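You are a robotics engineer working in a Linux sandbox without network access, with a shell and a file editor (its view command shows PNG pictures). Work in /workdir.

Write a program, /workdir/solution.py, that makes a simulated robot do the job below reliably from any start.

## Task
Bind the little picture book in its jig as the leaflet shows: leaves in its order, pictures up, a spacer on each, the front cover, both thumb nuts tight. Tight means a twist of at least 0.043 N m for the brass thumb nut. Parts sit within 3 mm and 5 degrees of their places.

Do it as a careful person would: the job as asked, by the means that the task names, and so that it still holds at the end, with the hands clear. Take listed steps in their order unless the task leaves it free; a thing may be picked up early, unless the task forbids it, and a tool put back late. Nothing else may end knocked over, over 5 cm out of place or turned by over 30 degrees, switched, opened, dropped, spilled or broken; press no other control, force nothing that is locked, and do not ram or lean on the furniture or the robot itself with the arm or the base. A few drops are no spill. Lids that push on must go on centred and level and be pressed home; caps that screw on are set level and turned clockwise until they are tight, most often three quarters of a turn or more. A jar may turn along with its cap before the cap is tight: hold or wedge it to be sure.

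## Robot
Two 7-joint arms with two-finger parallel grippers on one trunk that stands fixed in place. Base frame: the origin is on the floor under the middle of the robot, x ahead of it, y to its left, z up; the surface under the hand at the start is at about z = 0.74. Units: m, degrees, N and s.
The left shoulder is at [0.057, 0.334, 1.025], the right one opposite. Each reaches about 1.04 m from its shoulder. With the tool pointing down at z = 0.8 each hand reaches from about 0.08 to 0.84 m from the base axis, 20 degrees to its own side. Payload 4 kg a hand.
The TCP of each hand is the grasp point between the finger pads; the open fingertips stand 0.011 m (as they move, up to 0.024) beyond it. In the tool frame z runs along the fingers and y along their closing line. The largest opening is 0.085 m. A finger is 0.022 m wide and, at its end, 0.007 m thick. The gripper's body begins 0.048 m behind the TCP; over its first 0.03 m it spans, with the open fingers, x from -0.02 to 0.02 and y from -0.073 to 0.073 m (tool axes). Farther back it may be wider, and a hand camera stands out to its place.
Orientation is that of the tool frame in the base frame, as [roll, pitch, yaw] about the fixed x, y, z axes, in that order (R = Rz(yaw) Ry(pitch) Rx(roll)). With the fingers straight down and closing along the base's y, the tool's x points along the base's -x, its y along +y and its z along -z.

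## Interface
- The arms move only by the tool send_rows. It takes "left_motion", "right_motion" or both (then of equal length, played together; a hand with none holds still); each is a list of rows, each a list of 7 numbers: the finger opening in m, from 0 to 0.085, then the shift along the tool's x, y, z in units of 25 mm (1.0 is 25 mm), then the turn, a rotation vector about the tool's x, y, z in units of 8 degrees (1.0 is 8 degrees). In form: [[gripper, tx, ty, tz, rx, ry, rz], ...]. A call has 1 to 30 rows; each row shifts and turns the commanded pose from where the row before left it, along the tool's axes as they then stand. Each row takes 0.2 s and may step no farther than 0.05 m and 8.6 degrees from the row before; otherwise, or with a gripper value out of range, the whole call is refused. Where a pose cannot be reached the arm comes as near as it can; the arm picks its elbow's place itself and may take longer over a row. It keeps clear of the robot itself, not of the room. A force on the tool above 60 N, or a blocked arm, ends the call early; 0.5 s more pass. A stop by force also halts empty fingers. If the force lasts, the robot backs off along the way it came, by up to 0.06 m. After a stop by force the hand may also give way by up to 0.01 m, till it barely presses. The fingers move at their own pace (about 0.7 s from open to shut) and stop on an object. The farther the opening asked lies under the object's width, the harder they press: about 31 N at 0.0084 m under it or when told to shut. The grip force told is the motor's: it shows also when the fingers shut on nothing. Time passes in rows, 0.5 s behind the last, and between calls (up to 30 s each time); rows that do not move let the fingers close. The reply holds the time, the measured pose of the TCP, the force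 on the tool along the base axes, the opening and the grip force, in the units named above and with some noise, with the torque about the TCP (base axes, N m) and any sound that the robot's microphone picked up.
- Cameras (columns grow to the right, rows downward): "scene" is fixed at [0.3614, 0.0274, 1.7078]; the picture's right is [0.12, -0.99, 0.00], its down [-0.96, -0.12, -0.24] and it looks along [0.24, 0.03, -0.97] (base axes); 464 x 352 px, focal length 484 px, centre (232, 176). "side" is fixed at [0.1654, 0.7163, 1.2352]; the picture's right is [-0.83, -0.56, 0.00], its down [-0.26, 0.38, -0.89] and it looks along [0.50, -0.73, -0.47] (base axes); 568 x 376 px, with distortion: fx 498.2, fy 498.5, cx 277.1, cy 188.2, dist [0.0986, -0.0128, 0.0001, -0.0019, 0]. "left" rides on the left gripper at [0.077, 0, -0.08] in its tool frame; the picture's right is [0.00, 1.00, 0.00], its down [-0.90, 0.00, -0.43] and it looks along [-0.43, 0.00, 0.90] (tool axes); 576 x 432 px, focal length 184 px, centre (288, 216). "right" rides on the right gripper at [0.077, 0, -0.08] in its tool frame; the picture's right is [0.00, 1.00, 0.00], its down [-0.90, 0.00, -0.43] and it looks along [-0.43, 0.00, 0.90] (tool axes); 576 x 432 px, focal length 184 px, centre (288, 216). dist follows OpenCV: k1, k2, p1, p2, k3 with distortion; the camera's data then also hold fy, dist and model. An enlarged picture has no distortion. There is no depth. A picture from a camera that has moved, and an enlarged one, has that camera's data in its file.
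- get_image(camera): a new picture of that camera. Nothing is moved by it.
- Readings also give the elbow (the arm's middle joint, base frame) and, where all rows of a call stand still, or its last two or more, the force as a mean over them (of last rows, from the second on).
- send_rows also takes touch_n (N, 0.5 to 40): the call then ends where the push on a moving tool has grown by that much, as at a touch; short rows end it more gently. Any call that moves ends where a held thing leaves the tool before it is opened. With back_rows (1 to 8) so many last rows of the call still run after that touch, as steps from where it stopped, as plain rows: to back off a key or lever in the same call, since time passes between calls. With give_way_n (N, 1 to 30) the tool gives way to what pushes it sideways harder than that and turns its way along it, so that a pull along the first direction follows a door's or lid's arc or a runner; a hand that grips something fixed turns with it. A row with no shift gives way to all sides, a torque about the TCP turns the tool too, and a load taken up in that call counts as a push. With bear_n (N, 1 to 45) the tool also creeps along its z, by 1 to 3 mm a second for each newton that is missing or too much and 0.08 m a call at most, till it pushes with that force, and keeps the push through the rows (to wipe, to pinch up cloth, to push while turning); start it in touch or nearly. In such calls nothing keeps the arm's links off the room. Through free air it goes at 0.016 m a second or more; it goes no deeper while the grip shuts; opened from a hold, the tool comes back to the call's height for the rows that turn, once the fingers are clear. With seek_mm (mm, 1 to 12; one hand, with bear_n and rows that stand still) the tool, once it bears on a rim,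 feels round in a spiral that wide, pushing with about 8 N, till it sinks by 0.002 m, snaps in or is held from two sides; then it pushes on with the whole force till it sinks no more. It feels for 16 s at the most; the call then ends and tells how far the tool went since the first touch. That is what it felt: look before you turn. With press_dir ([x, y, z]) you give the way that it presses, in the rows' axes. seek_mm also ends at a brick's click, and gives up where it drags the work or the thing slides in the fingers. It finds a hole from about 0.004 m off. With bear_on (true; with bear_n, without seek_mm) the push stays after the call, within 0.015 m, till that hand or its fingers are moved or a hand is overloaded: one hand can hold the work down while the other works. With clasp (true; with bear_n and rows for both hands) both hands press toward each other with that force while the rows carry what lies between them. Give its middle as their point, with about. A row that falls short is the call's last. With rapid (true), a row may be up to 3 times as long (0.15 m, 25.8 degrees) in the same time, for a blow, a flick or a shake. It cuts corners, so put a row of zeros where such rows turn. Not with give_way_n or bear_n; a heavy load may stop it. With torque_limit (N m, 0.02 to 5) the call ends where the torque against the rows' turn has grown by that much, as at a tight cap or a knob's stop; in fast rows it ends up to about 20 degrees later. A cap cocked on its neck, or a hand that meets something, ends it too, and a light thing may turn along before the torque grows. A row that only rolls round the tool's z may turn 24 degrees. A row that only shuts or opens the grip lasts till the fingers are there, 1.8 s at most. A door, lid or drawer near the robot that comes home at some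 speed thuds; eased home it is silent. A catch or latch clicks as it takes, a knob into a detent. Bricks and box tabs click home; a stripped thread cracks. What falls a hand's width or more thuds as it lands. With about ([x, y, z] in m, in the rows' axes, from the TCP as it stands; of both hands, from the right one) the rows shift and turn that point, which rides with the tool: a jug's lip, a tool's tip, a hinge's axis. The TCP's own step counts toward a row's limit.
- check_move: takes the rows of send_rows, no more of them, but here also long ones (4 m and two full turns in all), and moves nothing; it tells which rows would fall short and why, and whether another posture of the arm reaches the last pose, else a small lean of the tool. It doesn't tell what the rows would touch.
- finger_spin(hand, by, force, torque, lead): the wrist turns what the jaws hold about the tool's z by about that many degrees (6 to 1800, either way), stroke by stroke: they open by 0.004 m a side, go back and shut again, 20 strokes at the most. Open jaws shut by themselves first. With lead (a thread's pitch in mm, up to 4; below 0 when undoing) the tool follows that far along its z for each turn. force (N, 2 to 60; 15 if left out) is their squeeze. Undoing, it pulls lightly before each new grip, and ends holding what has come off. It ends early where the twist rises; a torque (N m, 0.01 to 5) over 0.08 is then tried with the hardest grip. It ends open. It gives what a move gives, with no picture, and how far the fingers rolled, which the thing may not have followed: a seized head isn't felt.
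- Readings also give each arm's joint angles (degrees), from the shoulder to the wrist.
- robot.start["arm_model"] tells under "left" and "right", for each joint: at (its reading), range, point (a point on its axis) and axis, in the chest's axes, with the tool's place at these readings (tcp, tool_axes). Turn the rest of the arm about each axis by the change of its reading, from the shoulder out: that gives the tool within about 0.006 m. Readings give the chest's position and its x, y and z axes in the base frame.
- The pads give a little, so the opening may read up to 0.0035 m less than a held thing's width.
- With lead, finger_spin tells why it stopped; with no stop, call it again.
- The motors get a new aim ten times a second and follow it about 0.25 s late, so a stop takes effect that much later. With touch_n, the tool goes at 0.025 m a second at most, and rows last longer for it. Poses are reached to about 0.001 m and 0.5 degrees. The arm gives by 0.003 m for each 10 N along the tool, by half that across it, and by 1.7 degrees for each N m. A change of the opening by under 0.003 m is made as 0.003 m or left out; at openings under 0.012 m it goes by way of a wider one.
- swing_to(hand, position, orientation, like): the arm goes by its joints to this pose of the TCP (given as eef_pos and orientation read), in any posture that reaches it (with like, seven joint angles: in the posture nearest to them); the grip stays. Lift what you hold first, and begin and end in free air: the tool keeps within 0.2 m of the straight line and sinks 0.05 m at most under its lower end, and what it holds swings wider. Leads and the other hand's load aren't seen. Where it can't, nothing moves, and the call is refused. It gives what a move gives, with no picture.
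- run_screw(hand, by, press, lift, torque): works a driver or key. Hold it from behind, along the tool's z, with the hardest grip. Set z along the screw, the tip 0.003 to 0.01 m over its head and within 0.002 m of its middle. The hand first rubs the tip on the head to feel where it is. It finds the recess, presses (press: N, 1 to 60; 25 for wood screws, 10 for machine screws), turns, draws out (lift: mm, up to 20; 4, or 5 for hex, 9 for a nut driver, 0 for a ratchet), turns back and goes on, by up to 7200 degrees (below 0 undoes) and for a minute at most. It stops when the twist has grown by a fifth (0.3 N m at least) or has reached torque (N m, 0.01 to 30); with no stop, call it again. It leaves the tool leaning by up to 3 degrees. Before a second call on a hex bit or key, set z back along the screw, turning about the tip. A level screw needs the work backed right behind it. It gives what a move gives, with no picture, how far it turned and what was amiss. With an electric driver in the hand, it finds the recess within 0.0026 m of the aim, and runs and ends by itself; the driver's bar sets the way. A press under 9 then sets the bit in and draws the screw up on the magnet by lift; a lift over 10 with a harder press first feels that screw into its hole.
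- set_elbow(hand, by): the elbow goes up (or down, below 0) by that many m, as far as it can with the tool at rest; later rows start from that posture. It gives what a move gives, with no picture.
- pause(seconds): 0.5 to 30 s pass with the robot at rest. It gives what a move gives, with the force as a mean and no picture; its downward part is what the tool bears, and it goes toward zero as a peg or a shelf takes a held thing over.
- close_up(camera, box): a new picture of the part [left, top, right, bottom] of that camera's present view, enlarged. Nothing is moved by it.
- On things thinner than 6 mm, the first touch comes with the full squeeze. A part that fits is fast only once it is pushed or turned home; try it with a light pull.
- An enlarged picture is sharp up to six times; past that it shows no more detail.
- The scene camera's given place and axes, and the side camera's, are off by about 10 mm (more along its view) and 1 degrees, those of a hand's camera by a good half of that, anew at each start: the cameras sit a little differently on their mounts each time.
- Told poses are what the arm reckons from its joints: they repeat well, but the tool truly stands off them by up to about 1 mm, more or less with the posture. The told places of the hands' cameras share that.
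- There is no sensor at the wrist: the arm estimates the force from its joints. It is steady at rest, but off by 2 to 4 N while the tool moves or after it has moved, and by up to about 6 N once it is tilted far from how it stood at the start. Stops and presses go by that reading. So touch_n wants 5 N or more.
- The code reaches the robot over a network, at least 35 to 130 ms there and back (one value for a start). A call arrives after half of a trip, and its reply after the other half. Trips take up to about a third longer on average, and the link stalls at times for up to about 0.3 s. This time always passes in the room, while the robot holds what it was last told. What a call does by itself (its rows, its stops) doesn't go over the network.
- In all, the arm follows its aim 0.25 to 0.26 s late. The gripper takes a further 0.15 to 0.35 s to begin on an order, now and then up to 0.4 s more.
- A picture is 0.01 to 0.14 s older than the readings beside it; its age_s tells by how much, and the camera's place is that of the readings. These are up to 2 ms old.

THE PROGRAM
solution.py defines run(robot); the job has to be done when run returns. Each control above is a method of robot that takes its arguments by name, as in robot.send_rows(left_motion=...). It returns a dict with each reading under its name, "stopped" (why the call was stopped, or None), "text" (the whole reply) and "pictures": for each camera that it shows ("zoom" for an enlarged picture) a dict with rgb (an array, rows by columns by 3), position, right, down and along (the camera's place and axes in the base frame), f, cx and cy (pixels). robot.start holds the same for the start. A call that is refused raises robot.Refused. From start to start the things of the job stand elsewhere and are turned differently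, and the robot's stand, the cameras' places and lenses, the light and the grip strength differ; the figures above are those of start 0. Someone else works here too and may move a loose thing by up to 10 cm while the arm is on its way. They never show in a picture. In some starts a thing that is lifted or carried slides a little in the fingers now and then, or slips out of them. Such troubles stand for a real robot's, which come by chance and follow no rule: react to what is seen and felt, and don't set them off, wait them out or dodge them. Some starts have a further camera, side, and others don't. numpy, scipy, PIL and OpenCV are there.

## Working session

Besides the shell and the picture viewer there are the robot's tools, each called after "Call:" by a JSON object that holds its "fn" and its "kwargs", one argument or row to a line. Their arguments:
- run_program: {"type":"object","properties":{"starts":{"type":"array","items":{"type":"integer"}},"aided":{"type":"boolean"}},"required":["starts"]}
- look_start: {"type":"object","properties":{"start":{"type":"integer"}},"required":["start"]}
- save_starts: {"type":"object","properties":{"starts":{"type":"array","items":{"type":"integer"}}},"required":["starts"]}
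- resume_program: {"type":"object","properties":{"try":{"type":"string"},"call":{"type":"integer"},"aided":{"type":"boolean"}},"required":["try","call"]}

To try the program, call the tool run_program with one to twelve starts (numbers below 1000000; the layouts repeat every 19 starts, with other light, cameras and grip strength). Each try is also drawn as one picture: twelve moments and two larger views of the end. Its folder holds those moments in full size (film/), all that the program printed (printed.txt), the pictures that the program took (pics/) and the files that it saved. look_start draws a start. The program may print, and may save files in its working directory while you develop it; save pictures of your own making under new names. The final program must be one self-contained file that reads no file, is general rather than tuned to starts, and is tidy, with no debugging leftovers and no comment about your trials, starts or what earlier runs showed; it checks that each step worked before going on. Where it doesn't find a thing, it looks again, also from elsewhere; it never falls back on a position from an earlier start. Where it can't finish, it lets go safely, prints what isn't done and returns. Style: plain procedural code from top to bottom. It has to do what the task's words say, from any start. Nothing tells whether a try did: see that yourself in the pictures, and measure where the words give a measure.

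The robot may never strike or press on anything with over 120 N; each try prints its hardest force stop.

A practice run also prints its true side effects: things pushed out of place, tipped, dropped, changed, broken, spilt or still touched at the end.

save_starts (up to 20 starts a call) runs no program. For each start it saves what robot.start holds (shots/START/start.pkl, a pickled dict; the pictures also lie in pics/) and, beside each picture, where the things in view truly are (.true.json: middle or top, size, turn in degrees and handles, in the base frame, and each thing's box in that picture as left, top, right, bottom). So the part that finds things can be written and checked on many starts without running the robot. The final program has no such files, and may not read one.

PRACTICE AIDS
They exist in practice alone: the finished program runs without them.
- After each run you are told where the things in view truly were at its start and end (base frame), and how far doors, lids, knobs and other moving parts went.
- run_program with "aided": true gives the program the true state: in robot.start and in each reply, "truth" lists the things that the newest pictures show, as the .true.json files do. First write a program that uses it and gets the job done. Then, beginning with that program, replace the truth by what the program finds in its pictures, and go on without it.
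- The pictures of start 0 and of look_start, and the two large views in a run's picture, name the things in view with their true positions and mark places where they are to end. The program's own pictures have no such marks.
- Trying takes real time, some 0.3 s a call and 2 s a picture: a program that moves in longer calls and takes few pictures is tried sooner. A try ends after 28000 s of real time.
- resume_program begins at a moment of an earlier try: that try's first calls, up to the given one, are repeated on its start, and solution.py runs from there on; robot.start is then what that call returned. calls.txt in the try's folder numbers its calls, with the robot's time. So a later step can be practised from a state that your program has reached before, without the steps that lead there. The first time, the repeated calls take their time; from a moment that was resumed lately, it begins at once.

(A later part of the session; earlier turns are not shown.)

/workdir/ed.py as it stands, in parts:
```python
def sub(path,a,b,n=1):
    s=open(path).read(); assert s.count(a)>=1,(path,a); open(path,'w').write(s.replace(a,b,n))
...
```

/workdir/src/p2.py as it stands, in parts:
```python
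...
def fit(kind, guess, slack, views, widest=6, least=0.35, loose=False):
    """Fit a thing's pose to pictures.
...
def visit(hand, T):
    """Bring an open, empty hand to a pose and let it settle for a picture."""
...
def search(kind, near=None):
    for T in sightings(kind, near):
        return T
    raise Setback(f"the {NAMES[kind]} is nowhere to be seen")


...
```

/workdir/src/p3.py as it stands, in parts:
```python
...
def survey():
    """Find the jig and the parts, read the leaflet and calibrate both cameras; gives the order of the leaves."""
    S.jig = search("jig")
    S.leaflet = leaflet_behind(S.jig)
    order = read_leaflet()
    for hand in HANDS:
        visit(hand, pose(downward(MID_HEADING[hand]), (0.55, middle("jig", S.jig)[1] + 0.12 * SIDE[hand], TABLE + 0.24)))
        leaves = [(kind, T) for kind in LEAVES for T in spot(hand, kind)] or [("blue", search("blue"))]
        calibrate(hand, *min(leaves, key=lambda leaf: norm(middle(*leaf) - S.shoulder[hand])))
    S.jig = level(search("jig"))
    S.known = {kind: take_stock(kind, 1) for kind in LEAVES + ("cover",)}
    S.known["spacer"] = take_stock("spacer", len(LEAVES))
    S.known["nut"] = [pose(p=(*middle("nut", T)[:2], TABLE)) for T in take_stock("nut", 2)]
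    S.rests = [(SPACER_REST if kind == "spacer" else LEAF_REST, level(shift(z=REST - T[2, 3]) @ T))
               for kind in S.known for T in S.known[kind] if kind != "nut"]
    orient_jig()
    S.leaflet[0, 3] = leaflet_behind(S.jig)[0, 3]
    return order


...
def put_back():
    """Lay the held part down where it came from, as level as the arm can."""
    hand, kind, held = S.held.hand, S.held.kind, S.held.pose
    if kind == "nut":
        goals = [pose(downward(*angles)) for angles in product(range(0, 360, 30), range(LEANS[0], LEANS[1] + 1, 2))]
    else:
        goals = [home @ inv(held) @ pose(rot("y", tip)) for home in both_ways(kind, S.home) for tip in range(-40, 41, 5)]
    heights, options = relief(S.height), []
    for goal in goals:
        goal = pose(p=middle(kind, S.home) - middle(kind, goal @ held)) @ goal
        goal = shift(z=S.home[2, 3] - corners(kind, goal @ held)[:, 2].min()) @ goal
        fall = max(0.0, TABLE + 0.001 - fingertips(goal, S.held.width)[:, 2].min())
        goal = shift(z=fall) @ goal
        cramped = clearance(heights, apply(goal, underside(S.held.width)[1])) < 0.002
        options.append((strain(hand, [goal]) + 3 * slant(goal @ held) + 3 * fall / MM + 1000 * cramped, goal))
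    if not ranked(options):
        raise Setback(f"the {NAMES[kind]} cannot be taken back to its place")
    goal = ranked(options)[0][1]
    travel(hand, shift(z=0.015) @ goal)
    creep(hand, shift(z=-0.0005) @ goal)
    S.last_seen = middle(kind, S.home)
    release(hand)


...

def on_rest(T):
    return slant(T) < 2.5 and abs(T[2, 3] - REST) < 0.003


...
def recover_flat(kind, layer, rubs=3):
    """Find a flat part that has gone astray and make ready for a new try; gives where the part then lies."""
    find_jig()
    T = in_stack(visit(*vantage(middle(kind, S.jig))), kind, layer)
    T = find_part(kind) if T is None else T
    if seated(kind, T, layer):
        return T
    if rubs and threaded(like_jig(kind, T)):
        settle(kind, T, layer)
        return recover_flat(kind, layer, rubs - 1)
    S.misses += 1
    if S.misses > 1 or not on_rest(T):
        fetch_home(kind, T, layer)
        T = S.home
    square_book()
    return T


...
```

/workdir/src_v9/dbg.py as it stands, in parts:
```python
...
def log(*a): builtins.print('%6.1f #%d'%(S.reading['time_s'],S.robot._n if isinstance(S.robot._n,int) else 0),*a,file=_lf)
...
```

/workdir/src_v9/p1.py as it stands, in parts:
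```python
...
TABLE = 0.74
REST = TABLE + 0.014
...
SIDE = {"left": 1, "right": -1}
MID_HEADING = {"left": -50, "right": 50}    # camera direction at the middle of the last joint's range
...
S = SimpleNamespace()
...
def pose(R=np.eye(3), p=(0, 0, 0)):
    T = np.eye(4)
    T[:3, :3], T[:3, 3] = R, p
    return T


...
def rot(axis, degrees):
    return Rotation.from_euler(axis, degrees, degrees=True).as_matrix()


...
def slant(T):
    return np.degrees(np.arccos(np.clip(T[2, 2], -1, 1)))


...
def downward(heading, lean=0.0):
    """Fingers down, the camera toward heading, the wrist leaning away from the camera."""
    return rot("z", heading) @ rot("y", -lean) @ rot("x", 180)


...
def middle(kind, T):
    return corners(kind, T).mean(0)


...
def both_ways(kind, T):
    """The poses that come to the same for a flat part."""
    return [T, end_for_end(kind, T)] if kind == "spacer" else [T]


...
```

```bash
cd /workdir && awk '{split($2,a,"#"); n=a[2]+0; if(n>=255 && n<=480) print}' runs/049_start151/log.txt | grep -v " mv \| spot \|wide\|measure_jig\|STATE" | sed 's/ d (.*jig:/ jig:/' | cut -c1-170 | awk '!/fit_top/ || ++c%5==1' | head -70; grep -c SOUND runs/049_*/log.txt
```

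```text
 285.6 #255 fit127 in_stack green q 0.99 n 288 (609.6 86.6 770.6|0.2 0.2 90.3) jig: (-0.2 -0.2 9.3|0.2 0.2 0.2)
 285.6 #255 STEP spacer 11.0
 285.6 #255 PLAN spacer left (-0.0 -0.0 17.3|180.0 0.0 180.0)
 288.7 #258 fit128 pick_flat spacer q 1.00 n 124 (460.7 133.8 753.9|0.0 0.5 84.3) d (-0.1 -0.8 1.1|-0.0 0.3 -0.1)
 288.7 #258 TAKE pick_flat spacer left (460.7 133.8 753.9|0.0 0.5 84.3) grip (-0.0 -0.0 17.3|180.0 0.0 180.0) w 56.0
 295.3 #264 fit129 in_hand spacer q 1.00 n 99 (460.5 133.4 774.2|-0.1 1.1 84.4) d (-0.0 0.0 0.3|-0.1 0.5 0.1)
 299.1 #268 fit130 in_hand spacer q 1.00 n 99 (610.0 86.9 799.1|-0.4 0.4 90.1) jig: (0.1 -0.6 37.7|-0.4 0.4 -0.0)
 303.2 #273 fit132 in_hand spacer q 1.00 n 57 (610.1 87.3 782.5|0.1 0.1 90.0) jig: (0.3 -0.4 21.3|0.1 0.1 -0.2)
 305.7 #275 RELEASE spacer (609.8 87.3 776.2|-0.3 0.6 90.0) slant 1
 308.5 #279 fit134 in_stack spacer q 1.00 n 72 (610.0 87.7 772.9|-0.1 1.5 89.9) jig: (0.6 -0.3 11.4|-0.1 1.5 -0.2)
 308.5 #279 STEP yellow 13.5
 308.5 #279 PLAN yellow left (-24.0 -0.0 17.3|180.0 0.0 180.0)
 312.7 #282 fit135 pick_flat yellow q 0.99 n 333 (521.8 250.5 754.0|0.3 0.3 -173.4) d (-0.7 0.6 0.9|0.0 0.2 -0.0)
 312.7 #282 TAKE pick_flat yellow left (521.8 250.5 754.0|0.3 0.3 -173.4) grip (-24.0 -0.0 17.3|180.0 0.0 180.0) w 56.0
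 319.3 #288 fit136 in_hand yellow q 0.95 n 290 (521.7 250.6 773.9|-0.1 0.4 -173.7) d (-0.4 -0.1 -0.1|-0.5 -0.0 -0.3)
 324.4 #292 fit137 in_hand yellow q 0.95 n 288 (609.8 86.7 799.3|-0.1 0.1 90.4) jig: (-0.4 -0.1 37.7|-0.1 0.1 0.2)
 329.1 #298 fit139 in_hand yellow q 0.91 n 252 (611.2 86.3 782.2|0.3 -0.2 89.8) jig: (-0.4 -1.6 20.8|0.3 -0.2 -0.3)
 336.8 #306 RELEASE yellow (610.0 86.9 778.3|0.1 -0.4 89.9) slant 0
 339.6 #310 fit141 in_stack yellow q 1.00 n 283 (610.2 87.3 775.2|0.1 0.3 89.9) jig: (0.4 -0.6 13.9|0.1 0.3 -0.2)
 339.6 #310 STEP spacer 15.5
 339.6 #310 PLAN spacer left (-0.0 -0.0 17.3|180.0 0.0 180.0)
 342.7 #313 fit142 pick_flat spacer q 0.00 n 0 (448.2 87.4 742.6|1.6 0.3 83.7) d (0.0 0.0 0.0|0.0 0.0 -0.0)
 342.7 #313 PRINT Setback: the spacer is not where it was
 359.6 #326 fit144 in_stack spacer q 0.00 n 0 (609.8 87.3 777.2|0.0 0.0 90.1) jig: (0.0 0.0 15.5|0.0 0.0 -0.0)
 364.7 #333 fit146 examine spacer q 0.96 n 126 (456.4 90.2 753.7|0.3 3.8 84.5) d (-0.0 -0.2 0.2|0.3 3.7 0.1)
 366.9 #336 fit147 examine spacer q 0.81 n 211 (456.4 90.2 753.9|-0.5 -0.4 84.4) d (-0.0 0.0 0.2|-0.8 -4.2 -0.1)
 369.5 #339 fit148 examine spacer q 0.79 n 305 (456.4 90.2 755.0|-0.5 2.9 84.3) d (0.0 -0.0 1.1|-0.0 3.3 -0.1)
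 369.5 #339 EXAMINED spacer ('(456.4 90.2 755.0|-0.5 2.9 84.3)', 'axis', array([-0.  ,  0.05,  1.  ]))
 373.5 #341 TAKE fetch_home spacer left (456.4 90.2 755.0|-0.5 2.9 84.3) grip (0.0 0.0 21.9|-180.0 0.0 -90.0) w 21.0
 379.9 #347 fit149 in_hand spacer q 0.41 n 34 (456.3 89.9 775.1|-0.4 2.7 84.3) d (0.0 0.1 -0.1|0.2 -0.2 -0.0)
 379.9 #347 fit150 in_hand spacer q 0.42 n 35 (456.1 89.9 774.9|-0.3 1.9 84.3) d (0.0 0.3 -0.3|0.3 -0.9 -0.0)
 379.9 #347 PRINT Setback: the spacer cannot be made out in the fingers
 384.3 #351 RELEASE spacer (447.8 86.7 755.2|1.8 0.3 83.8) slant 2
 401.9 #364 fit152 in_stack spacer q 0.00 n 0 (609.9 87.2 777.2|0.0 0.0 90.1) jig: (0.0 0.0 15.5|0.0 0.0 0.0)
 407.1 #371 fit155 examine spacer q 0.78 n 100 (447.9 88.3 753.6|-0.2 2.7 84.1) d (0.3 -0.0 -0.0|-0.2 2.6 0.0)
 409.3 #374 fit156 examine spacer q 0.63 n 161 (448.1 88.2 754.6|-1.2 -0.6 84.2) d (-0.1 -0.2 0.9|-1.0 -3.3 0.0)
 411.8 #377 fit157 examine spacer q 0.66 n 255 (448.0 88.2 754.3|-0.5 2.5 84.0) d (-0.0 0.1 -0.3|0.7 3.2 -0.0)
 411.8 #377 EXAMINED spacer ('(448.0 88.2 754.3|-0.5 2.5 84.0)', 'axis', array([-0.  ,  0.04,  1.  ]))
 415.6 #379 TAKE fetch_home spacer left (448.0 88.2 754.3|-0.5 2.5 84.0) grip (0.0 0.0 21.9|-180.0 0.0 -90.0) w 21.0
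 421.9 #385 fit158 in_hand spacer q 0.38 n 32 (448.1 88.2 774.5|-0.4 2.0 83.9) d (-0.0 0.1 0.3|0.2 -0.5 -0.1)
 421.9 #385 fit159 in_hand spacer q 0.39 n 33 (448.0 88.3 774.3|-0.3 1.1 84.0) d (-0.0 0.2 0.2|0.2 -1.4 -0.1)
 421.9 #385 PRINT Setback: the spacer cannot be made out in the fingers
 426.3 #389 RELEASE spacer (448.8 87.3 755.0|1.5 0.1 83.7) slant 2
 445.3 #402 fit161 in_stack spacer q 0.00 n 0 (609.8 87.4 777.4|0.0 0.0 90.2) jig: (0.0 0.0 15.5|0.0 0.0 0.0)
 450.6 #409 fit164 examine spacer q 0.85 n 112 (448.8 87.8 753.6|-0.4 0.3 83.7) d (0.4 -0.1 -0.0|-0.3 0.3 0.0)
 452.7 #412 fit165 examine spacer q 0.70 n 180 (448.9 87.7 754.6|-1.2 -1.0 83.7) d (-0.1 -0.1 1.0|-0.8 -1.3 0.0)
 455.3 #415 fit166 examine spacer q 0.70 n 267 (448.8 87.7 754.2|-0.6 2.8 83.6) d (-0.0 0.1 -0.3|0.6 3.8 -0.0)
 455.3 #415 EXAMINED spacer ('(448.8 87.7 754.2|-0.6 2.8 83.6)', 'axis', array([-0.01,  0.05,  1.  ]))
 459.6 #417 TAKE fetch_home spacer left (448.8 87.7 754.2|-0.6 2.8 83.6) grip (-0.0 0.1 21.9|-180.0 0.0 -90.0) w 21.0
 465.9 #423 fit167 in_hand spacer q 0.46 n 40 (449.2 88.9 774.7|-0.4 1.6 83.3) d (-0.0 0.1 0.3|0.4 -1.1 -0.4)
 465.9 #423 fit168 in_hand spacer q 0.45 n 40 (449.0 89.0 774.5|-0.2 -0.1 83.3) d (0.1 0.3 0.0|0.5 -2.8 -0.4)
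 465.9 #423 PRINT Setback: the spacer cannot be made out in the fingers
 470.3 #427 RELEASE spacer (448.1 86.9 754.9|1.5 0.4 83.8) slant 1
 487.7 #440 fit170 in_stack spacer q 0.00 n 0 (609.6 87.3 777.0|0.0 0.0 90.2) jig: (0.0 0.0 15.5|0.0 0.0 0.0)
 493.2 #447 fit173 examine spacer q 0.83 n 109 (448.1 87.2 753.9|-1.2 -0.5 83.5) d (-0.2 0.0 0.3|-1.2 -0.5 -0.1)
 495.3 #450 fit174 examine spacer q 0.69 n 177 (448.1 87.3 753.3|0.1 -1.7 83.5) d (0.1 -0.0 -0.6|1.3 -1.2 0.0)
 497.9 #453 fit175 examine spacer q 0.68 n 265 (448.1 87.3 753.6|-0.4 0.5 83.5) d (0.1 0.0 0.3|-0.5 2.2 -0.0)
 497.9 #453 EXAMINED spacer ('(448.1 87.3 753.6|-0.4 0.5 83.5)', 'axis', array([-0.01,  0.01,  1.  ]))
 502.8 #459 fit177 fit_top yellow q 1.00 n 240 (610.1 87.7 775.5|-0.1 0.0 90.0) jig: (0.4 -0.2 13.8|-0.1 0.0 -0.1)
 502.8 #459 PLAN spacer left (-0.0 -0.0 17.3|180.0 0.0 180.0)
 506.2 #462 fit182 pick_flat spacer q 0.97 n 120 (447.9 87.4 753.6|-0.4 0.8 83.4) d (0.0 0.2 -0.0|0.0 0.3 -0.1)
 506.2 #462 TAKE pick_flat spacer left (447.9 87.4 753.6|-0.4 0.8 83.4) grip (-0.0 -0.0 17.3|180.0 0.0 180.0) w 56.0
 512.5 #468 fit183 in_hand spacer q 1.00 n 99 (447.9 87.2 773.6|-0.3 1.2 83.3) d (-0.1 0.1 0.6|0.2 0.4 -0.1)
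 516.5 #472 fit184 in_hand spacer q 1.00 n 99 (610.6 87.0 800.2|0.0 0.0 89.9) jig: (-0.3 -0.6 38.4|0.0 0.0 -0.2)
 520.1 #477 fit186 in_hand spacer q 1.00 n 69 (610.2 86.4 782.1|0.0 -0.1 89.9) jig: (-0.3 -0.4 20.7|0.0 -0.1 -0.2)
 520.1 #477 RELEASE spacer (610.0 86.4 782.1|0.1 -0.1 90.0) slant 0
runs/049_start150/log.txt:0
runs/049_start151/log.txt:0
runs/049_start152/log.txt:0
runs/049_start153/log.txt:0
runs/049_start154/log.txt:0
runs/049_start155/log.txt:0
runs/049_start156/log.txt:0
runs/049_start157/log.txt:0
runs/049_start158/log.txt:0
runs/049_start159/log.txt:0
runs/049_start160/log.txt:0
runs/049_start161/log.txt:0
```

```bash
cd /workdir && grep "spot spacer" runs/049_start151/log.txt | head -14 | cut -c1-140; python3 -c "
import cv2,numpy as np,re
k=[int(re.search(r'fit(\d+)',l)[1]) for l in open('runs/049_start151/log.txt') if 'spot spacer' in l and ' 742.6' in l][0]
ims=[cv2.imread('runs/049_start151/fits/%03d.jpg'%k) for k in (k,142,149)]
cv2.imwrite('/tmp/a.png',np.hstack(ims))"; awk '{split($2,a,"#"); n=a[2]+0; if(n>=490 && n<=660) print}' runs/049_start151/log.txt | grep  "PRINT\|TAKE\|EXAMINED\|RELEASE\|STEP\|COAX\|pick_nut" | sed 's/ d (.*jig:/ jig:/' | cut -c1-170; awk '{split($2,a,"#"); n=a[2]+0; if(n>=588 && n<=596) print}' runs/049_start151/log.txt | cut -c1-200
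```

```text
 119.0 #108 fit055 spot spacer q 0.84 n 102 (464.2 178.0 752.7|0.2 0.6 84.5) d (2.4 1.0 -1.1|0.2 0.6 0.5)
 119.0 #108 fit056 spot spacer q 0.84 n 101 (464.3 177.9 752.9|0.6 1.5 84.9) d (2.3 0.9 -0.9|0.6 1.5 0.9)
 119.0 #109 fit057 spot spacer q 0.65 n 80 (459.9 134.0 752.8|0.1 0.2 84.4) d (1.9 0.8 -1.0|0.1 0.2 0.4)
 119.0 #109 fit058 spot spacer q 0.72 n 87 (460.2 134.4 752.9|2.6 6.0 86.3) d (2.3 0.5 -0.9|2.6 6.0 2.3)
 119.0 #110 fit059 spot spacer q 0.59 n 74 (455.6 90.0 752.7|0.0 0.2 84.4) d (1.5 0.5 -1.1|0.0 0.2 0.4)
 119.0 #110 fit060 spot spacer q 0.64 n 81 (455.6 90.9 751.7|2.7 5.9 86.0) d (2.3 0.6 -2.1|2.7 5.9 2.0)
 119.0 #111 fit061 spot spacer q 0.71 n 90 (451.2 46.3 752.1|0.1 0.1 84.4) d (1.2 0.5 -1.7|0.1 0.1 0.4)
 119.0 #111 fit062 spot spacer q 0.70 n 89 (451.1 46.5 751.6|1.0 0.7 84.7) d (1.4 0.5 -2.2|1.0 0.7 0.7)
 119.0 #112 fit063 spot spacer q 0.25 n 29 (627.2 -487.6 752.3|0.0 0.0 15.0) d (-2.5 -5.7 -1.5|0.0 0.0 3.0)
 119.0 #112 fit064 spot spacer q 0.30 n 34 (628.2 -491.6 749.5|-0.9 5.8 14.7) d (-2.4 -9.8 -4.3|-0.9 5.8 2.7)
 119.0 #113 fit065 spot spacer q 0.25 n 30 (393.5 254.6 753.0|0.0 -0.0 0.3) d (2.0 1.1 -0.8|0.0 -0.0 0.3)
 119.0 #113 fit066 spot spacer q 0.25 n 28 (393.5 253.5 753.1|0.2 0.1 0.2) d (2.0 0.0 -0.7|0.2 0.1 0.2)
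 119.0 #114 fit067 spot spacer q 0.33 n 40 (447.6 184.1 747.1|0.1 0.1 84.8) d (7.1 -0.6 -6.7|0.1 0.1 -5.2)
 119.0 #114 fit068 spot spacer q 0.38 n 46 (453.6 178.4 753.9|4.8 3.0 88.5) d (1.4 -6.6 0.1|4.8 3.0 -1.5)
 542.7 #499 RELEASE cover (609.4 86.8 784.7|0.1 -0.1 89.8) slant 0
 545.5 #503 STEP -20.0
 553.9 #512 fit202 pick_nut nut q 0.98 n 110 (487.2 -154.3 740.0|-0.0 0.0 0.0) d (-0.9 1.2 0.0|-0.0 0.0 0.0)
 553.9 #512 TAKE pick_nut nut left (487.2 -154.3 740.0|-0.0 0.0 0.0) grip (0.0 0.0 26.9|180.0 0.0 -45.0) w 13.6
 825.0 #582 STEP 20.0
 832.1 #591 fit224 pick_nut nut q 0.99 n 111 (455.3 -2.4 740.1|-0.0 -0.0 -0.0) d (6.4 1.4 0.1|-0.0 -0.0 -0.0)
 832.1 #591 TAKE pick_nut nut left (455.3 -2.4 740.1|-0.0 -0.0 -0.0) grip (0.0 0.0 26.9|180.0 0.0 -45.0) w 13.6
 837.3 #595 PRINT Setback: the fingers missed the thumb nut
 898.0 #637 EXAMINED nut ('(545.6 11.2 740.4|0.0 0.0 0.0)', 'axis', array([ 0., -0.,  1.]))
 901.0 #639 TAKE fetch_home nut left (545.6 11.2 740.4|0.0 0.0 0.0) grip (-1.8 0.8 25.4|-180.0 -0.0 -23.3) w 13.6
 913.4 #649 RELEASE nut (449.4 -3.9 740.1|-0.2 -0.8 -36.8) slant 1
 828.9 #588 fit219 fit_top cover q 0.95 n 226 (610.2 87.5 779.2|-0.6 0.7 90.6) d (0.2 -0.0 -0.7|-0.6 0.7 0.5) jig: (0.2 -0.0 17.3|-0.6 0.7 0.5)
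 828.9 #588 fit220 fit_top cover q 0.70 n 175 (610.2 92.9 779.5|0.4 0.0 90.5) d (-2.3 -0.0 -0.3|0.4 0.0 0.4) jig: (5.7 -0.0 17.7|0.4 0.0 0.4)
 828.9 #588 fit221 fit_top cover q 0.62 n 179 (610.4 78.0 780.1|-1.3 0.2 90.6) d (-1.3 -0.2 0.2|-1.3 0.2 0.4) jig: (-9.3 -0.2 18.2|-1.3 0.2 0.4)
 828.9 #588 fit222 fit_top cover q 0.51 n 131 (610.2 102.0 780.0|-1.3 0.2 90.6) d (-1.3 0.0 0.1|-1.3 0.2 0.5) jig: (14.7 0.0 18.1|-1.3 0.2 0.5)
 828.9 #588 fit223 fit_top cover q 0.50 n 146 (610.5 72.0 780.1|-1.5 0.2 90.6) d (0.7 -0.3 0.3|-1.5 0.2 0.4) jig: (-15.3 -0.3 18.3|-1.5 0.2 0.4)
 828.9 #588 PLAN nut ('left', -50, 0, [-45, -90, 0, -135, 45, 90])
 831.3 #589   mv l 6 (448.7 -4.6 825.9|-179.8 0.2 -45.1) err [-0.21 -0.75  0.26] F [0.8, 0.2, 0.1] w 0.0255 0.0  
 832.1 #590   mv l 1 (449.1 -3.8 802.3|-179.9 0.2 -45.1) err [0.19 0.05 0.37] F [0.6, -0.7, 1.0] w 0.0255 0.1  
 832.1 #591 fit224 pick_nut nut q 0.99 n 111 (455.3 -2.4 740.1|-0.0 -0.0 -0.0) d (6.4 1.4 0.1|-0.0 -0.0 -0.0)
 832.1 #591 TAKE pick_nut nut left (455.3 -2.4 740.1|-0.0 -0.0 -0.0) grip (0.0 0.0 26.9|180.0 0.0 -45.0) w 13.6
 833.1 #592   mv l 1 (455.6 -2.7 789.3|-179.9 0.2 -45.0) err [ 0.3  -0.25  0.31] F [-0.7, -0.9, 1.8] w 0.0255 0.0  
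 834.3 #593   mv l 3 (455.6 -2.0 780.9|-179.9 0.2 -45.0) err [ 0.3   0.45 -0.09] F [-0.8, 0.2, 0.7] w 0.0255 0.0  
 835.9 #594   mv l 5 (455.3 -2.3 766.9|-179.9 0.3 -45.1) err [ 0.26  0.55 -0.18] F [-0.4, 0.2, 1.0] w 0.0255 0.0 {'touch_n': 6} 
 837.3 #595   mv l 2 (455.3 -2.3 767.0|-179.9 0.3 -45.0) err [ 0.23  0.49 -0.06] F [-0.5, 0.3, 1.1] w 0.0095 0.1  
 837.3 #595 PRINT Setback: the fingers missed the thumb nut
 837.3 #595 STATE e595
 838.3 #596   mv l 2 (455.3 -2.3 767.0|-179.9 0.3 -45.0) err [ 0.21  0.44 -0.05] F [-0.5, 0.0, 1.1] w 0.0095 0.0  
```

View /tmp/a.png

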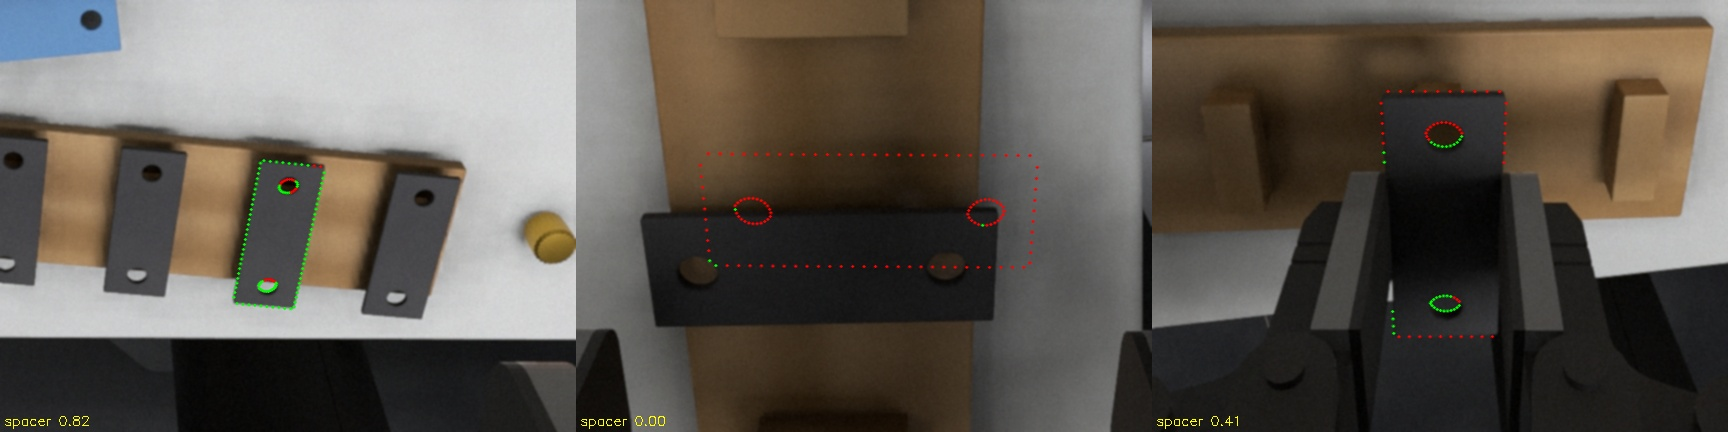

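```bash
cd /workdir && awk '{split($2,a,"#"); n=a[2]+0; if(n>=180 && n<=345) print}' runs/049_start159/log.txt | grep -v " mv \| spot \|wide\|measure_jig\|STATE\|fit_top\| examine " | sed 's/ d (.*jig:/ jig:/' | cut -c1-170 | head -50;  awk '{split($2,a,"#"); n=a[2]+0; if(n>=247 && n<=252) print}' runs/049_start159/log.txt | grep " mv " | cut -c1-170
```

```text
 199.8 #182 fit074 in_hand pink q 0.99 n 169 (553.0 -305.8 773.4|-0.6 -0.1 159.9) d (0.4 -0.4 0.3|-0.5 -0.1 -0.3)
 204.4 #186 fit075 in_hand pink q 0.99 n 167 (609.3 -14.0 799.3|0.3 0.5 89.7) jig: (-0.2 0.3 38.3|0.3 0.5 -0.4)
 208.7 #191 fit077 in_hand pink q 0.99 n 123 (609.2 -13.4 769.8|-0.1 -0.2 89.8) jig: (-0.2 0.2 8.7|-0.1 -0.2 -0.2)
 208.7 #191 RELEASE pink (609.6 -13.2 769.7|-0.2 -0.3 89.8) slant 0
 211.7 #195 fit079 in_stack pink q 0.99 n 290 (609.1 -13.4 766.0|0.1 0.0 89.9) jig: (-0.3 0.4 4.9|0.1 0.0 -0.2)
 211.7 #195 STEP spacer 6.5
 211.7 #195 PLAN spacer right (0.0 0.0 17.3|180.0 0.0 0.0)
 214.5 #198 fit080 pick_flat spacer q 1.00 n 126 (469.4 -71.1 753.4|-0.1 -0.4 110.4) d (0.1 -0.2 0.0|0.0 -0.3 0.1)
 214.5 #198 TAKE pick_flat spacer right (469.4 -71.1 753.4|-0.1 -0.4 110.4) grip (0.0 0.0 17.3|180.0 0.0 0.0) w 56.0
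 221.2 #204 fit081 in_hand spacer q 1.00 n 100 (470.0 -71.0 774.2|-0.0 -1.1 110.3) d (0.2 -0.1 0.5|0.0 -0.8 -0.1)
 224.9 #208 fit082 in_hand spacer q 1.00 n 100 (609.8 -13.5 799.7|0.1 -0.5 90.0) jig: (-0.4 -0.3 38.7|0.1 -0.5 -0.1)
 229.2 #213 fit084 in_hand spacer q 1.00 n 59 (609.2 -13.7 781.8|0.1 0.1 89.9) jig: (-0.1 0.5 20.7|0.1 0.1 -0.2)
 232.0 #215 RELEASE spacer (610.6 -13.4 771.4|-0.3 -0.3 90.0) slant 0
 235.0 #219 fit086 in_stack spacer q 1.00 n 79 (610.2 -13.6 767.8|-0.1 -1.2 90.3) jig: (0.1 -0.2 6.5|-0.1 -1.2 0.2)
 235.0 #219 STEP green 9.0
 235.0 #219 PLAN green left (-24.0 -0.0 17.3|180.0 0.0 180.0)
 244.7 #224 fit087 pick_flat green q 1.00 n 335 (528.3 237.4 754.0|0.0 0.1 -171.5) d (-0.7 0.8 1.1|-0.2 -0.1 0.1)
 244.7 #224 TAKE pick_flat green left (528.3 237.4 754.0|0.0 0.1 -171.5) grip (-24.0 -0.0 17.3|180.0 0.0 180.0) w 56.0
 251.0 #230 fit088 in_hand green q 0.99 n 301 (528.0 238.4 773.6|-0.1 0.1 -172.0) d (-0.6 -0.1 -0.4|-0.2 0.0 -0.5)
 256.4 #234 fit089 in_hand green q 0.99 n 299 (611.6 -13.4 801.9|-0.3 -4.1 90.7) jig: (0.3 -1.6 40.6|-0.3 -4.1 0.6)
 260.5 #239 fit091 in_hand green q 1.00 n 263 (610.2 -13.6 774.2|0.2 0.1 90.3) jig: (-0.4 -0.0 12.8|0.2 0.1 0.1)
 260.5 #239 RELEASE green (609.9 -13.7 774.0|0.2 0.1 90.3) slant 0
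 263.3 #243 fit093 in_stack green q 1.00 n 286 (610.4 -12.9 770.4|-0.2 0.1 90.3) jig: (0.2 -0.3 9.0|-0.2 0.1 0.2)
 263.3 #243 STEP spacer 11.0
 263.3 #243 PLAN spacer right (0.0 0.0 17.3|180.0 0.0 0.0)
 274.4 #248 fit094 pick_flat spacer q 1.00 n 126 (485.0 -112.6 753.7|0.0 -0.4 110.3) d (-0.0 -0.3 0.7|0.0 -0.3 0.0)
 274.4 #248 TAKE pick_flat spacer right (485.0 -112.6 753.7|0.0 -0.4 110.3) grip (0.0 0.0 17.3|180.0 0.0 0.0) w 56.0
 278.7 #252 PRINT Setback: the fingers cannot get down beside the spacer
 296.7 #265 fit096 in_stack spacer q 0.00 n 0 (609.9 -12.5 772.4|0.0 0.0 90.1) jig: (-0.0 0.0 11.0|0.0 0.0 -0.0)
 306.6 #280 EXAMINED spacer ('(485.0 -112.2 753.8|-0.1 1.9 110.3)', 'axis', array([-0.01,  0.03,  1.  ]))
 311.1 #286 PLAN spacer left (-0.0 -0.0 17.3|180.0 0.0 180.0)
 321.4 #291 fit111 pick_flat spacer q 1.00 n 124 (485.1 -112.6 754.2|-0.1 1.7 110.3) d (-0.5 0.1 0.4|0.0 -0.2 -0.0)
 321.4 #291 TAKE pick_flat spacer left (485.1 -112.6 754.2|-0.1 1.7 110.3) grip (-0.0 -0.0 17.3|180.0 0.0 180.0) w 56.0
 328.2 #297 fit112 in_hand spacer q 1.00 n 101 (485.5 -111.8 774.1|-0.4 1.4 110.5) d (-0.2 0.1 -0.1|-0.3 -0.3 0.2)
 331.8 #301 fit113 in_hand spacer q 1.00 n 101 (610.6 -12.6 800.5|-0.0 -0.2 90.3) jig: (-0.2 -0.5 39.2|-0.0 -0.2 0.2)
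 335.9 #306 fit115 in_hand spacer q 0.98 n 58 (610.3 -13.3 774.8|-0.1 -0.3 89.8) jig: (-0.2 -0.2 13.5|-0.1 -0.3 -0.3)
 335.9 #306 RELEASE spacer (610.3 -13.2 774.5|-0.2 -0.3 89.8) slant 0
 338.7 #310 fit117 in_stack spacer q 0.97 n 75 (610.2 -12.9 772.7|0.2 1.3 89.8) jig: (0.1 -0.2 11.3|0.2 1.3 -0.3)
 338.7 #310 STEP yellow 13.5
 338.7 #310 PLAN yellow left (-24.0 -0.0 17.3|180.0 0.0 180.0)
 342.8 #313 fit118 pick_flat yellow q 1.00 n 336 (540.1 158.1 754.1|-0.1 0.1 -171.5) d (-0.6 0.8 1.2|-0.1 -0.0 0.1)
 342.8 #313 TAKE pick_flat yellow left (540.1 158.1 754.1|-0.1 0.1 -171.5) grip (-24.0 -0.0 17.3|180.0 0.0 180.0) w 56.0
 350.2 #320 fit119 in_hand yellow q 0.97 n 298 (540.8 157.9 774.6|-0.0 0.1 -171.0) d (-0.3 0.4 -0.4|-0.0 0.0 0.5)
 355.4 #324 fit120 in_hand yellow q 0.98 n 300 (609.8 -13.4 799.6|0.3 -0.1 90.1) jig: (-0.4 0.1 38.2|0.3 -0.1 0.1)
 359.3 #329 fit122 in_hand yellow q 1.00 n 259 (610.2 -13.1 777.4|0.2 0.1 90.1) jig: (0.1 -0.2 16.1|0.2 0.1 0.0)
 359.3 #329 RELEASE yellow (610.0 -13.1 777.3|0.1 0.0 90.2) slant 0
 362.1 #333 fit124 in_stack yellow q 0.96 n 281 (610.0 -13.2 775.4|-0.2 -0.4 90.0) jig: (-0.1 0.0 14.3|-0.2 -0.4 -0.1)
 362.1 #333 STEP spacer 15.5
 362.1 #333 PLAN spacer right (0.0 0.0 17.3|180.0 0.0 0.0)
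 372.4 #338 fit125 pick_flat spacer q 1.00 n 126 (499.9 -153.4 753.8|0.1 -0.5 110.2) d (1.1 -0.3 1.6|0.0 -0.3 0.4)
 274.4 #247   mv r 1 (485.1 -112.6 814.6|179.8 -0.2 110.3) err [ 0.41  0.08 -0.68] F [-0.1, -1.4, 1.0] w 0.0635 0.1  
 275.3 #249   mv r 1 (485.8 -112.2 792.5|179.9 -0.2 110.4) err [ 0.72  0.48 -0.44] F [-0.2, -1.1, 0.6] w 0.0635 0.0  
 276.4 #250   mv r 3 (485.9 -112.5 783.8|179.8 -0.2 110.3) err [ 0.82  0.18 -1.14] F [0.5, 3.4, 2.1] w 0.0635 0.0  
 277.9 #251   mv r 5 (485.6 -112.8 777.9|179.8 -0.2 110.3) err [1.27 0.04 5.93] F [1.9, -0.6, 0.5] w 0.0635 0.1 {'touch_n': 6} stopped in row 4 (right hand): the force on
 278.7 #252   mv r 1 (485.5 -112.9 778.9|179.8 -0.2 110.3) err [-0.1  -0.1   0.22] F [1.1, -0.2, 0.6] w 0.0635 0.2  
```

```bash
cd /workdir && python3 - <<'EOF'
exec(open('/workdir/ed.py').read())
sub(p3,'''def on_rest(T):
    return slant(T) < 2.5 and abs(T[2, 3] - REST) < 0.003
''','''def on_rest(kind, T):
    return slant(T) < (5 if kind == "spacer" else 2.5) and abs(T[2, 3] - REST) < 0.003
''')
sub(p3,"not on_rest(T):","not on_rest(kind, T):")
sub(p3,'''        visit(hand, pose(downward(MID_HEADING[hand]), (0.55, middle("jig", S.jig)[1] + 0.12 * SIDE[hand], TABLE + 0.24)))
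''','''        aside = middle("jig", S.jig)[1] + 0.12 * SIDE[hand]
        visit(hand, pose(downward(MID_HEADING[hand]), (0.55, aside, TABLE + 0.24)))
''')
sub(p3,'''        goals = [home @ inv(held) @ pose(rot("y", tip)) for home in both_ways(kind, S.home) for tip in range(-40, 41, 5)]
''','''        goals = [home @ inv(held) @ pose(rot("y", tip))
                 for home in both_ways(kind, S.home) for tip in range(-40, 41, 5)]
''')
EOF
./mk.sh; awk 'length>120{print FILENAME": "FNR": "length}' src/p1.py src/p2.py src/p3.py
grep -h COVERDIFF runs/049_*/log.txt | awk '{print $5}' | sort -n | tr '\n' ' '; echo; for r in runs/049_*; do echo -n "$r: "; grep -h "SPIN\|NUT gap\|RESEAT\|SETTLE" $r/log.txt | awk '{ if($3=="SPIN") printf "S%s%s ",$4,($0~/twist/?"T":""); else if($3=="NUT") printf "g%s ",$5; else printf "%s ",$3}'; echo; done
```

```text
0.04 0.05 0.05 0.05 0.06 0.07 0.07 0.08 0.09 0.09 0.10 0.12 0.12 0.12 0.12 0.12 0.13 0.13 0.13 0.13 0.13 0.16 0.17 0.18 
runs/049_start150: g4.36 g4.27 S720.0 g2.43 S720.0 g1.36 S617.0T g0.04 S2.0T g4.03 g4.46 S720.0 g2.91 S720.0 g1.20 S611.0T g-0.30 S2.0T 
runs/049_start151: g4.56 g5.06 S720.0 g3.42 S720.0 g2.05 S611.0T g0.22 S3.0T gNone g5.05 g4.87 S720.0 g3.75 S720.0 g1.71 S611.0T g0.54 S2.0T 
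runs/049_start152: g4.64 g4.69 S720.0 g2.98 S720.0 g1.18 S616.0T g0.22 S2.0T g5.13 g5.32 S720.0 g3.63 S720.0 g2.49 S600.0T g0.65 S2.0T 
runs/049_start153: SETTLE SETTLE g4.53 g4.86 S720.0 g2.96 S720.0 g1.51 S627.0T g-0.01 S2.0T g4.72 g5.03 S720.0 g3.07 S720.0 g1.70 S611.0T g-0.08 S2.0T 
runs/049_start154: g5.17 g5.16 S720.0 g3.30 S720.0 g1.67 S616.0T g0.42 S17.0T g4.90 g4.97 S720.0 g3.20 S720.0 g1.63 S626.0T g0.26 S2.0T 
runs/049_start155: SETTLE g4.31 g4.74 S720.0 g3.09 S720.0 g1.49 S611.0T g0.04 S2.0T g4.51 g4.62 S720.0 g2.85 S720.0 g1.36 S611.0T g0.43 S2.0T 
runs/049_start156: g5.05 g5.03 S720.0 g3.93 S720.0 g1.63 S616.0T g0.58 S2.0T g5.16 g4.98 S720.0 g3.34 S720.0 g1.47 S616.0T g0.43 S2.0T 
runs/049_start157: g4.65 g4.66 S720.0 g3.05 S720.0 g1.34 S611.0T g-0.03 S2.0T g4.95 g4.65 S720.0 g2.93 S720.0 g1.76 S611.0T g0.33 S2.0T 
runs/049_start158: g4.67 g4.67 S720.0 g2.86 S720.0 g1.12 S611.0T g-0.48 S2.0T g5.50 g4.91 S720.0 g3.50 S720.0 g1.78 S611.0T g0.24 S2.0T 
runs/049_start159: SETTLE g4.89 g5.34 S720.0 g3.38 S720.0 g1.66 S616.0T g-0.16 S16.0T gNone g4.83 g4.56 S720.0 g3.45 S720.0 g1.84 S616.0T g0.24 S2.0T 
runs/049_start160: g4.98 g5.34 S720.0 g4.09 S720.0 g1.95 S617.0T g0.85 S2.0T g4.99 g4.94 S720.0 g3.38 S720.0 g1.72 S611.0T g0.19 S2.0T 
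runs/049_start161: gNone g4.06 g4.15 S720.0 g2.33 S720.0 g1.13 S611.0T g-0.39 S2.0T g4.53 g4.50 S720.0 g3.07 S720.0 g1.35 S611.0T g0.09 S2.0T 
```

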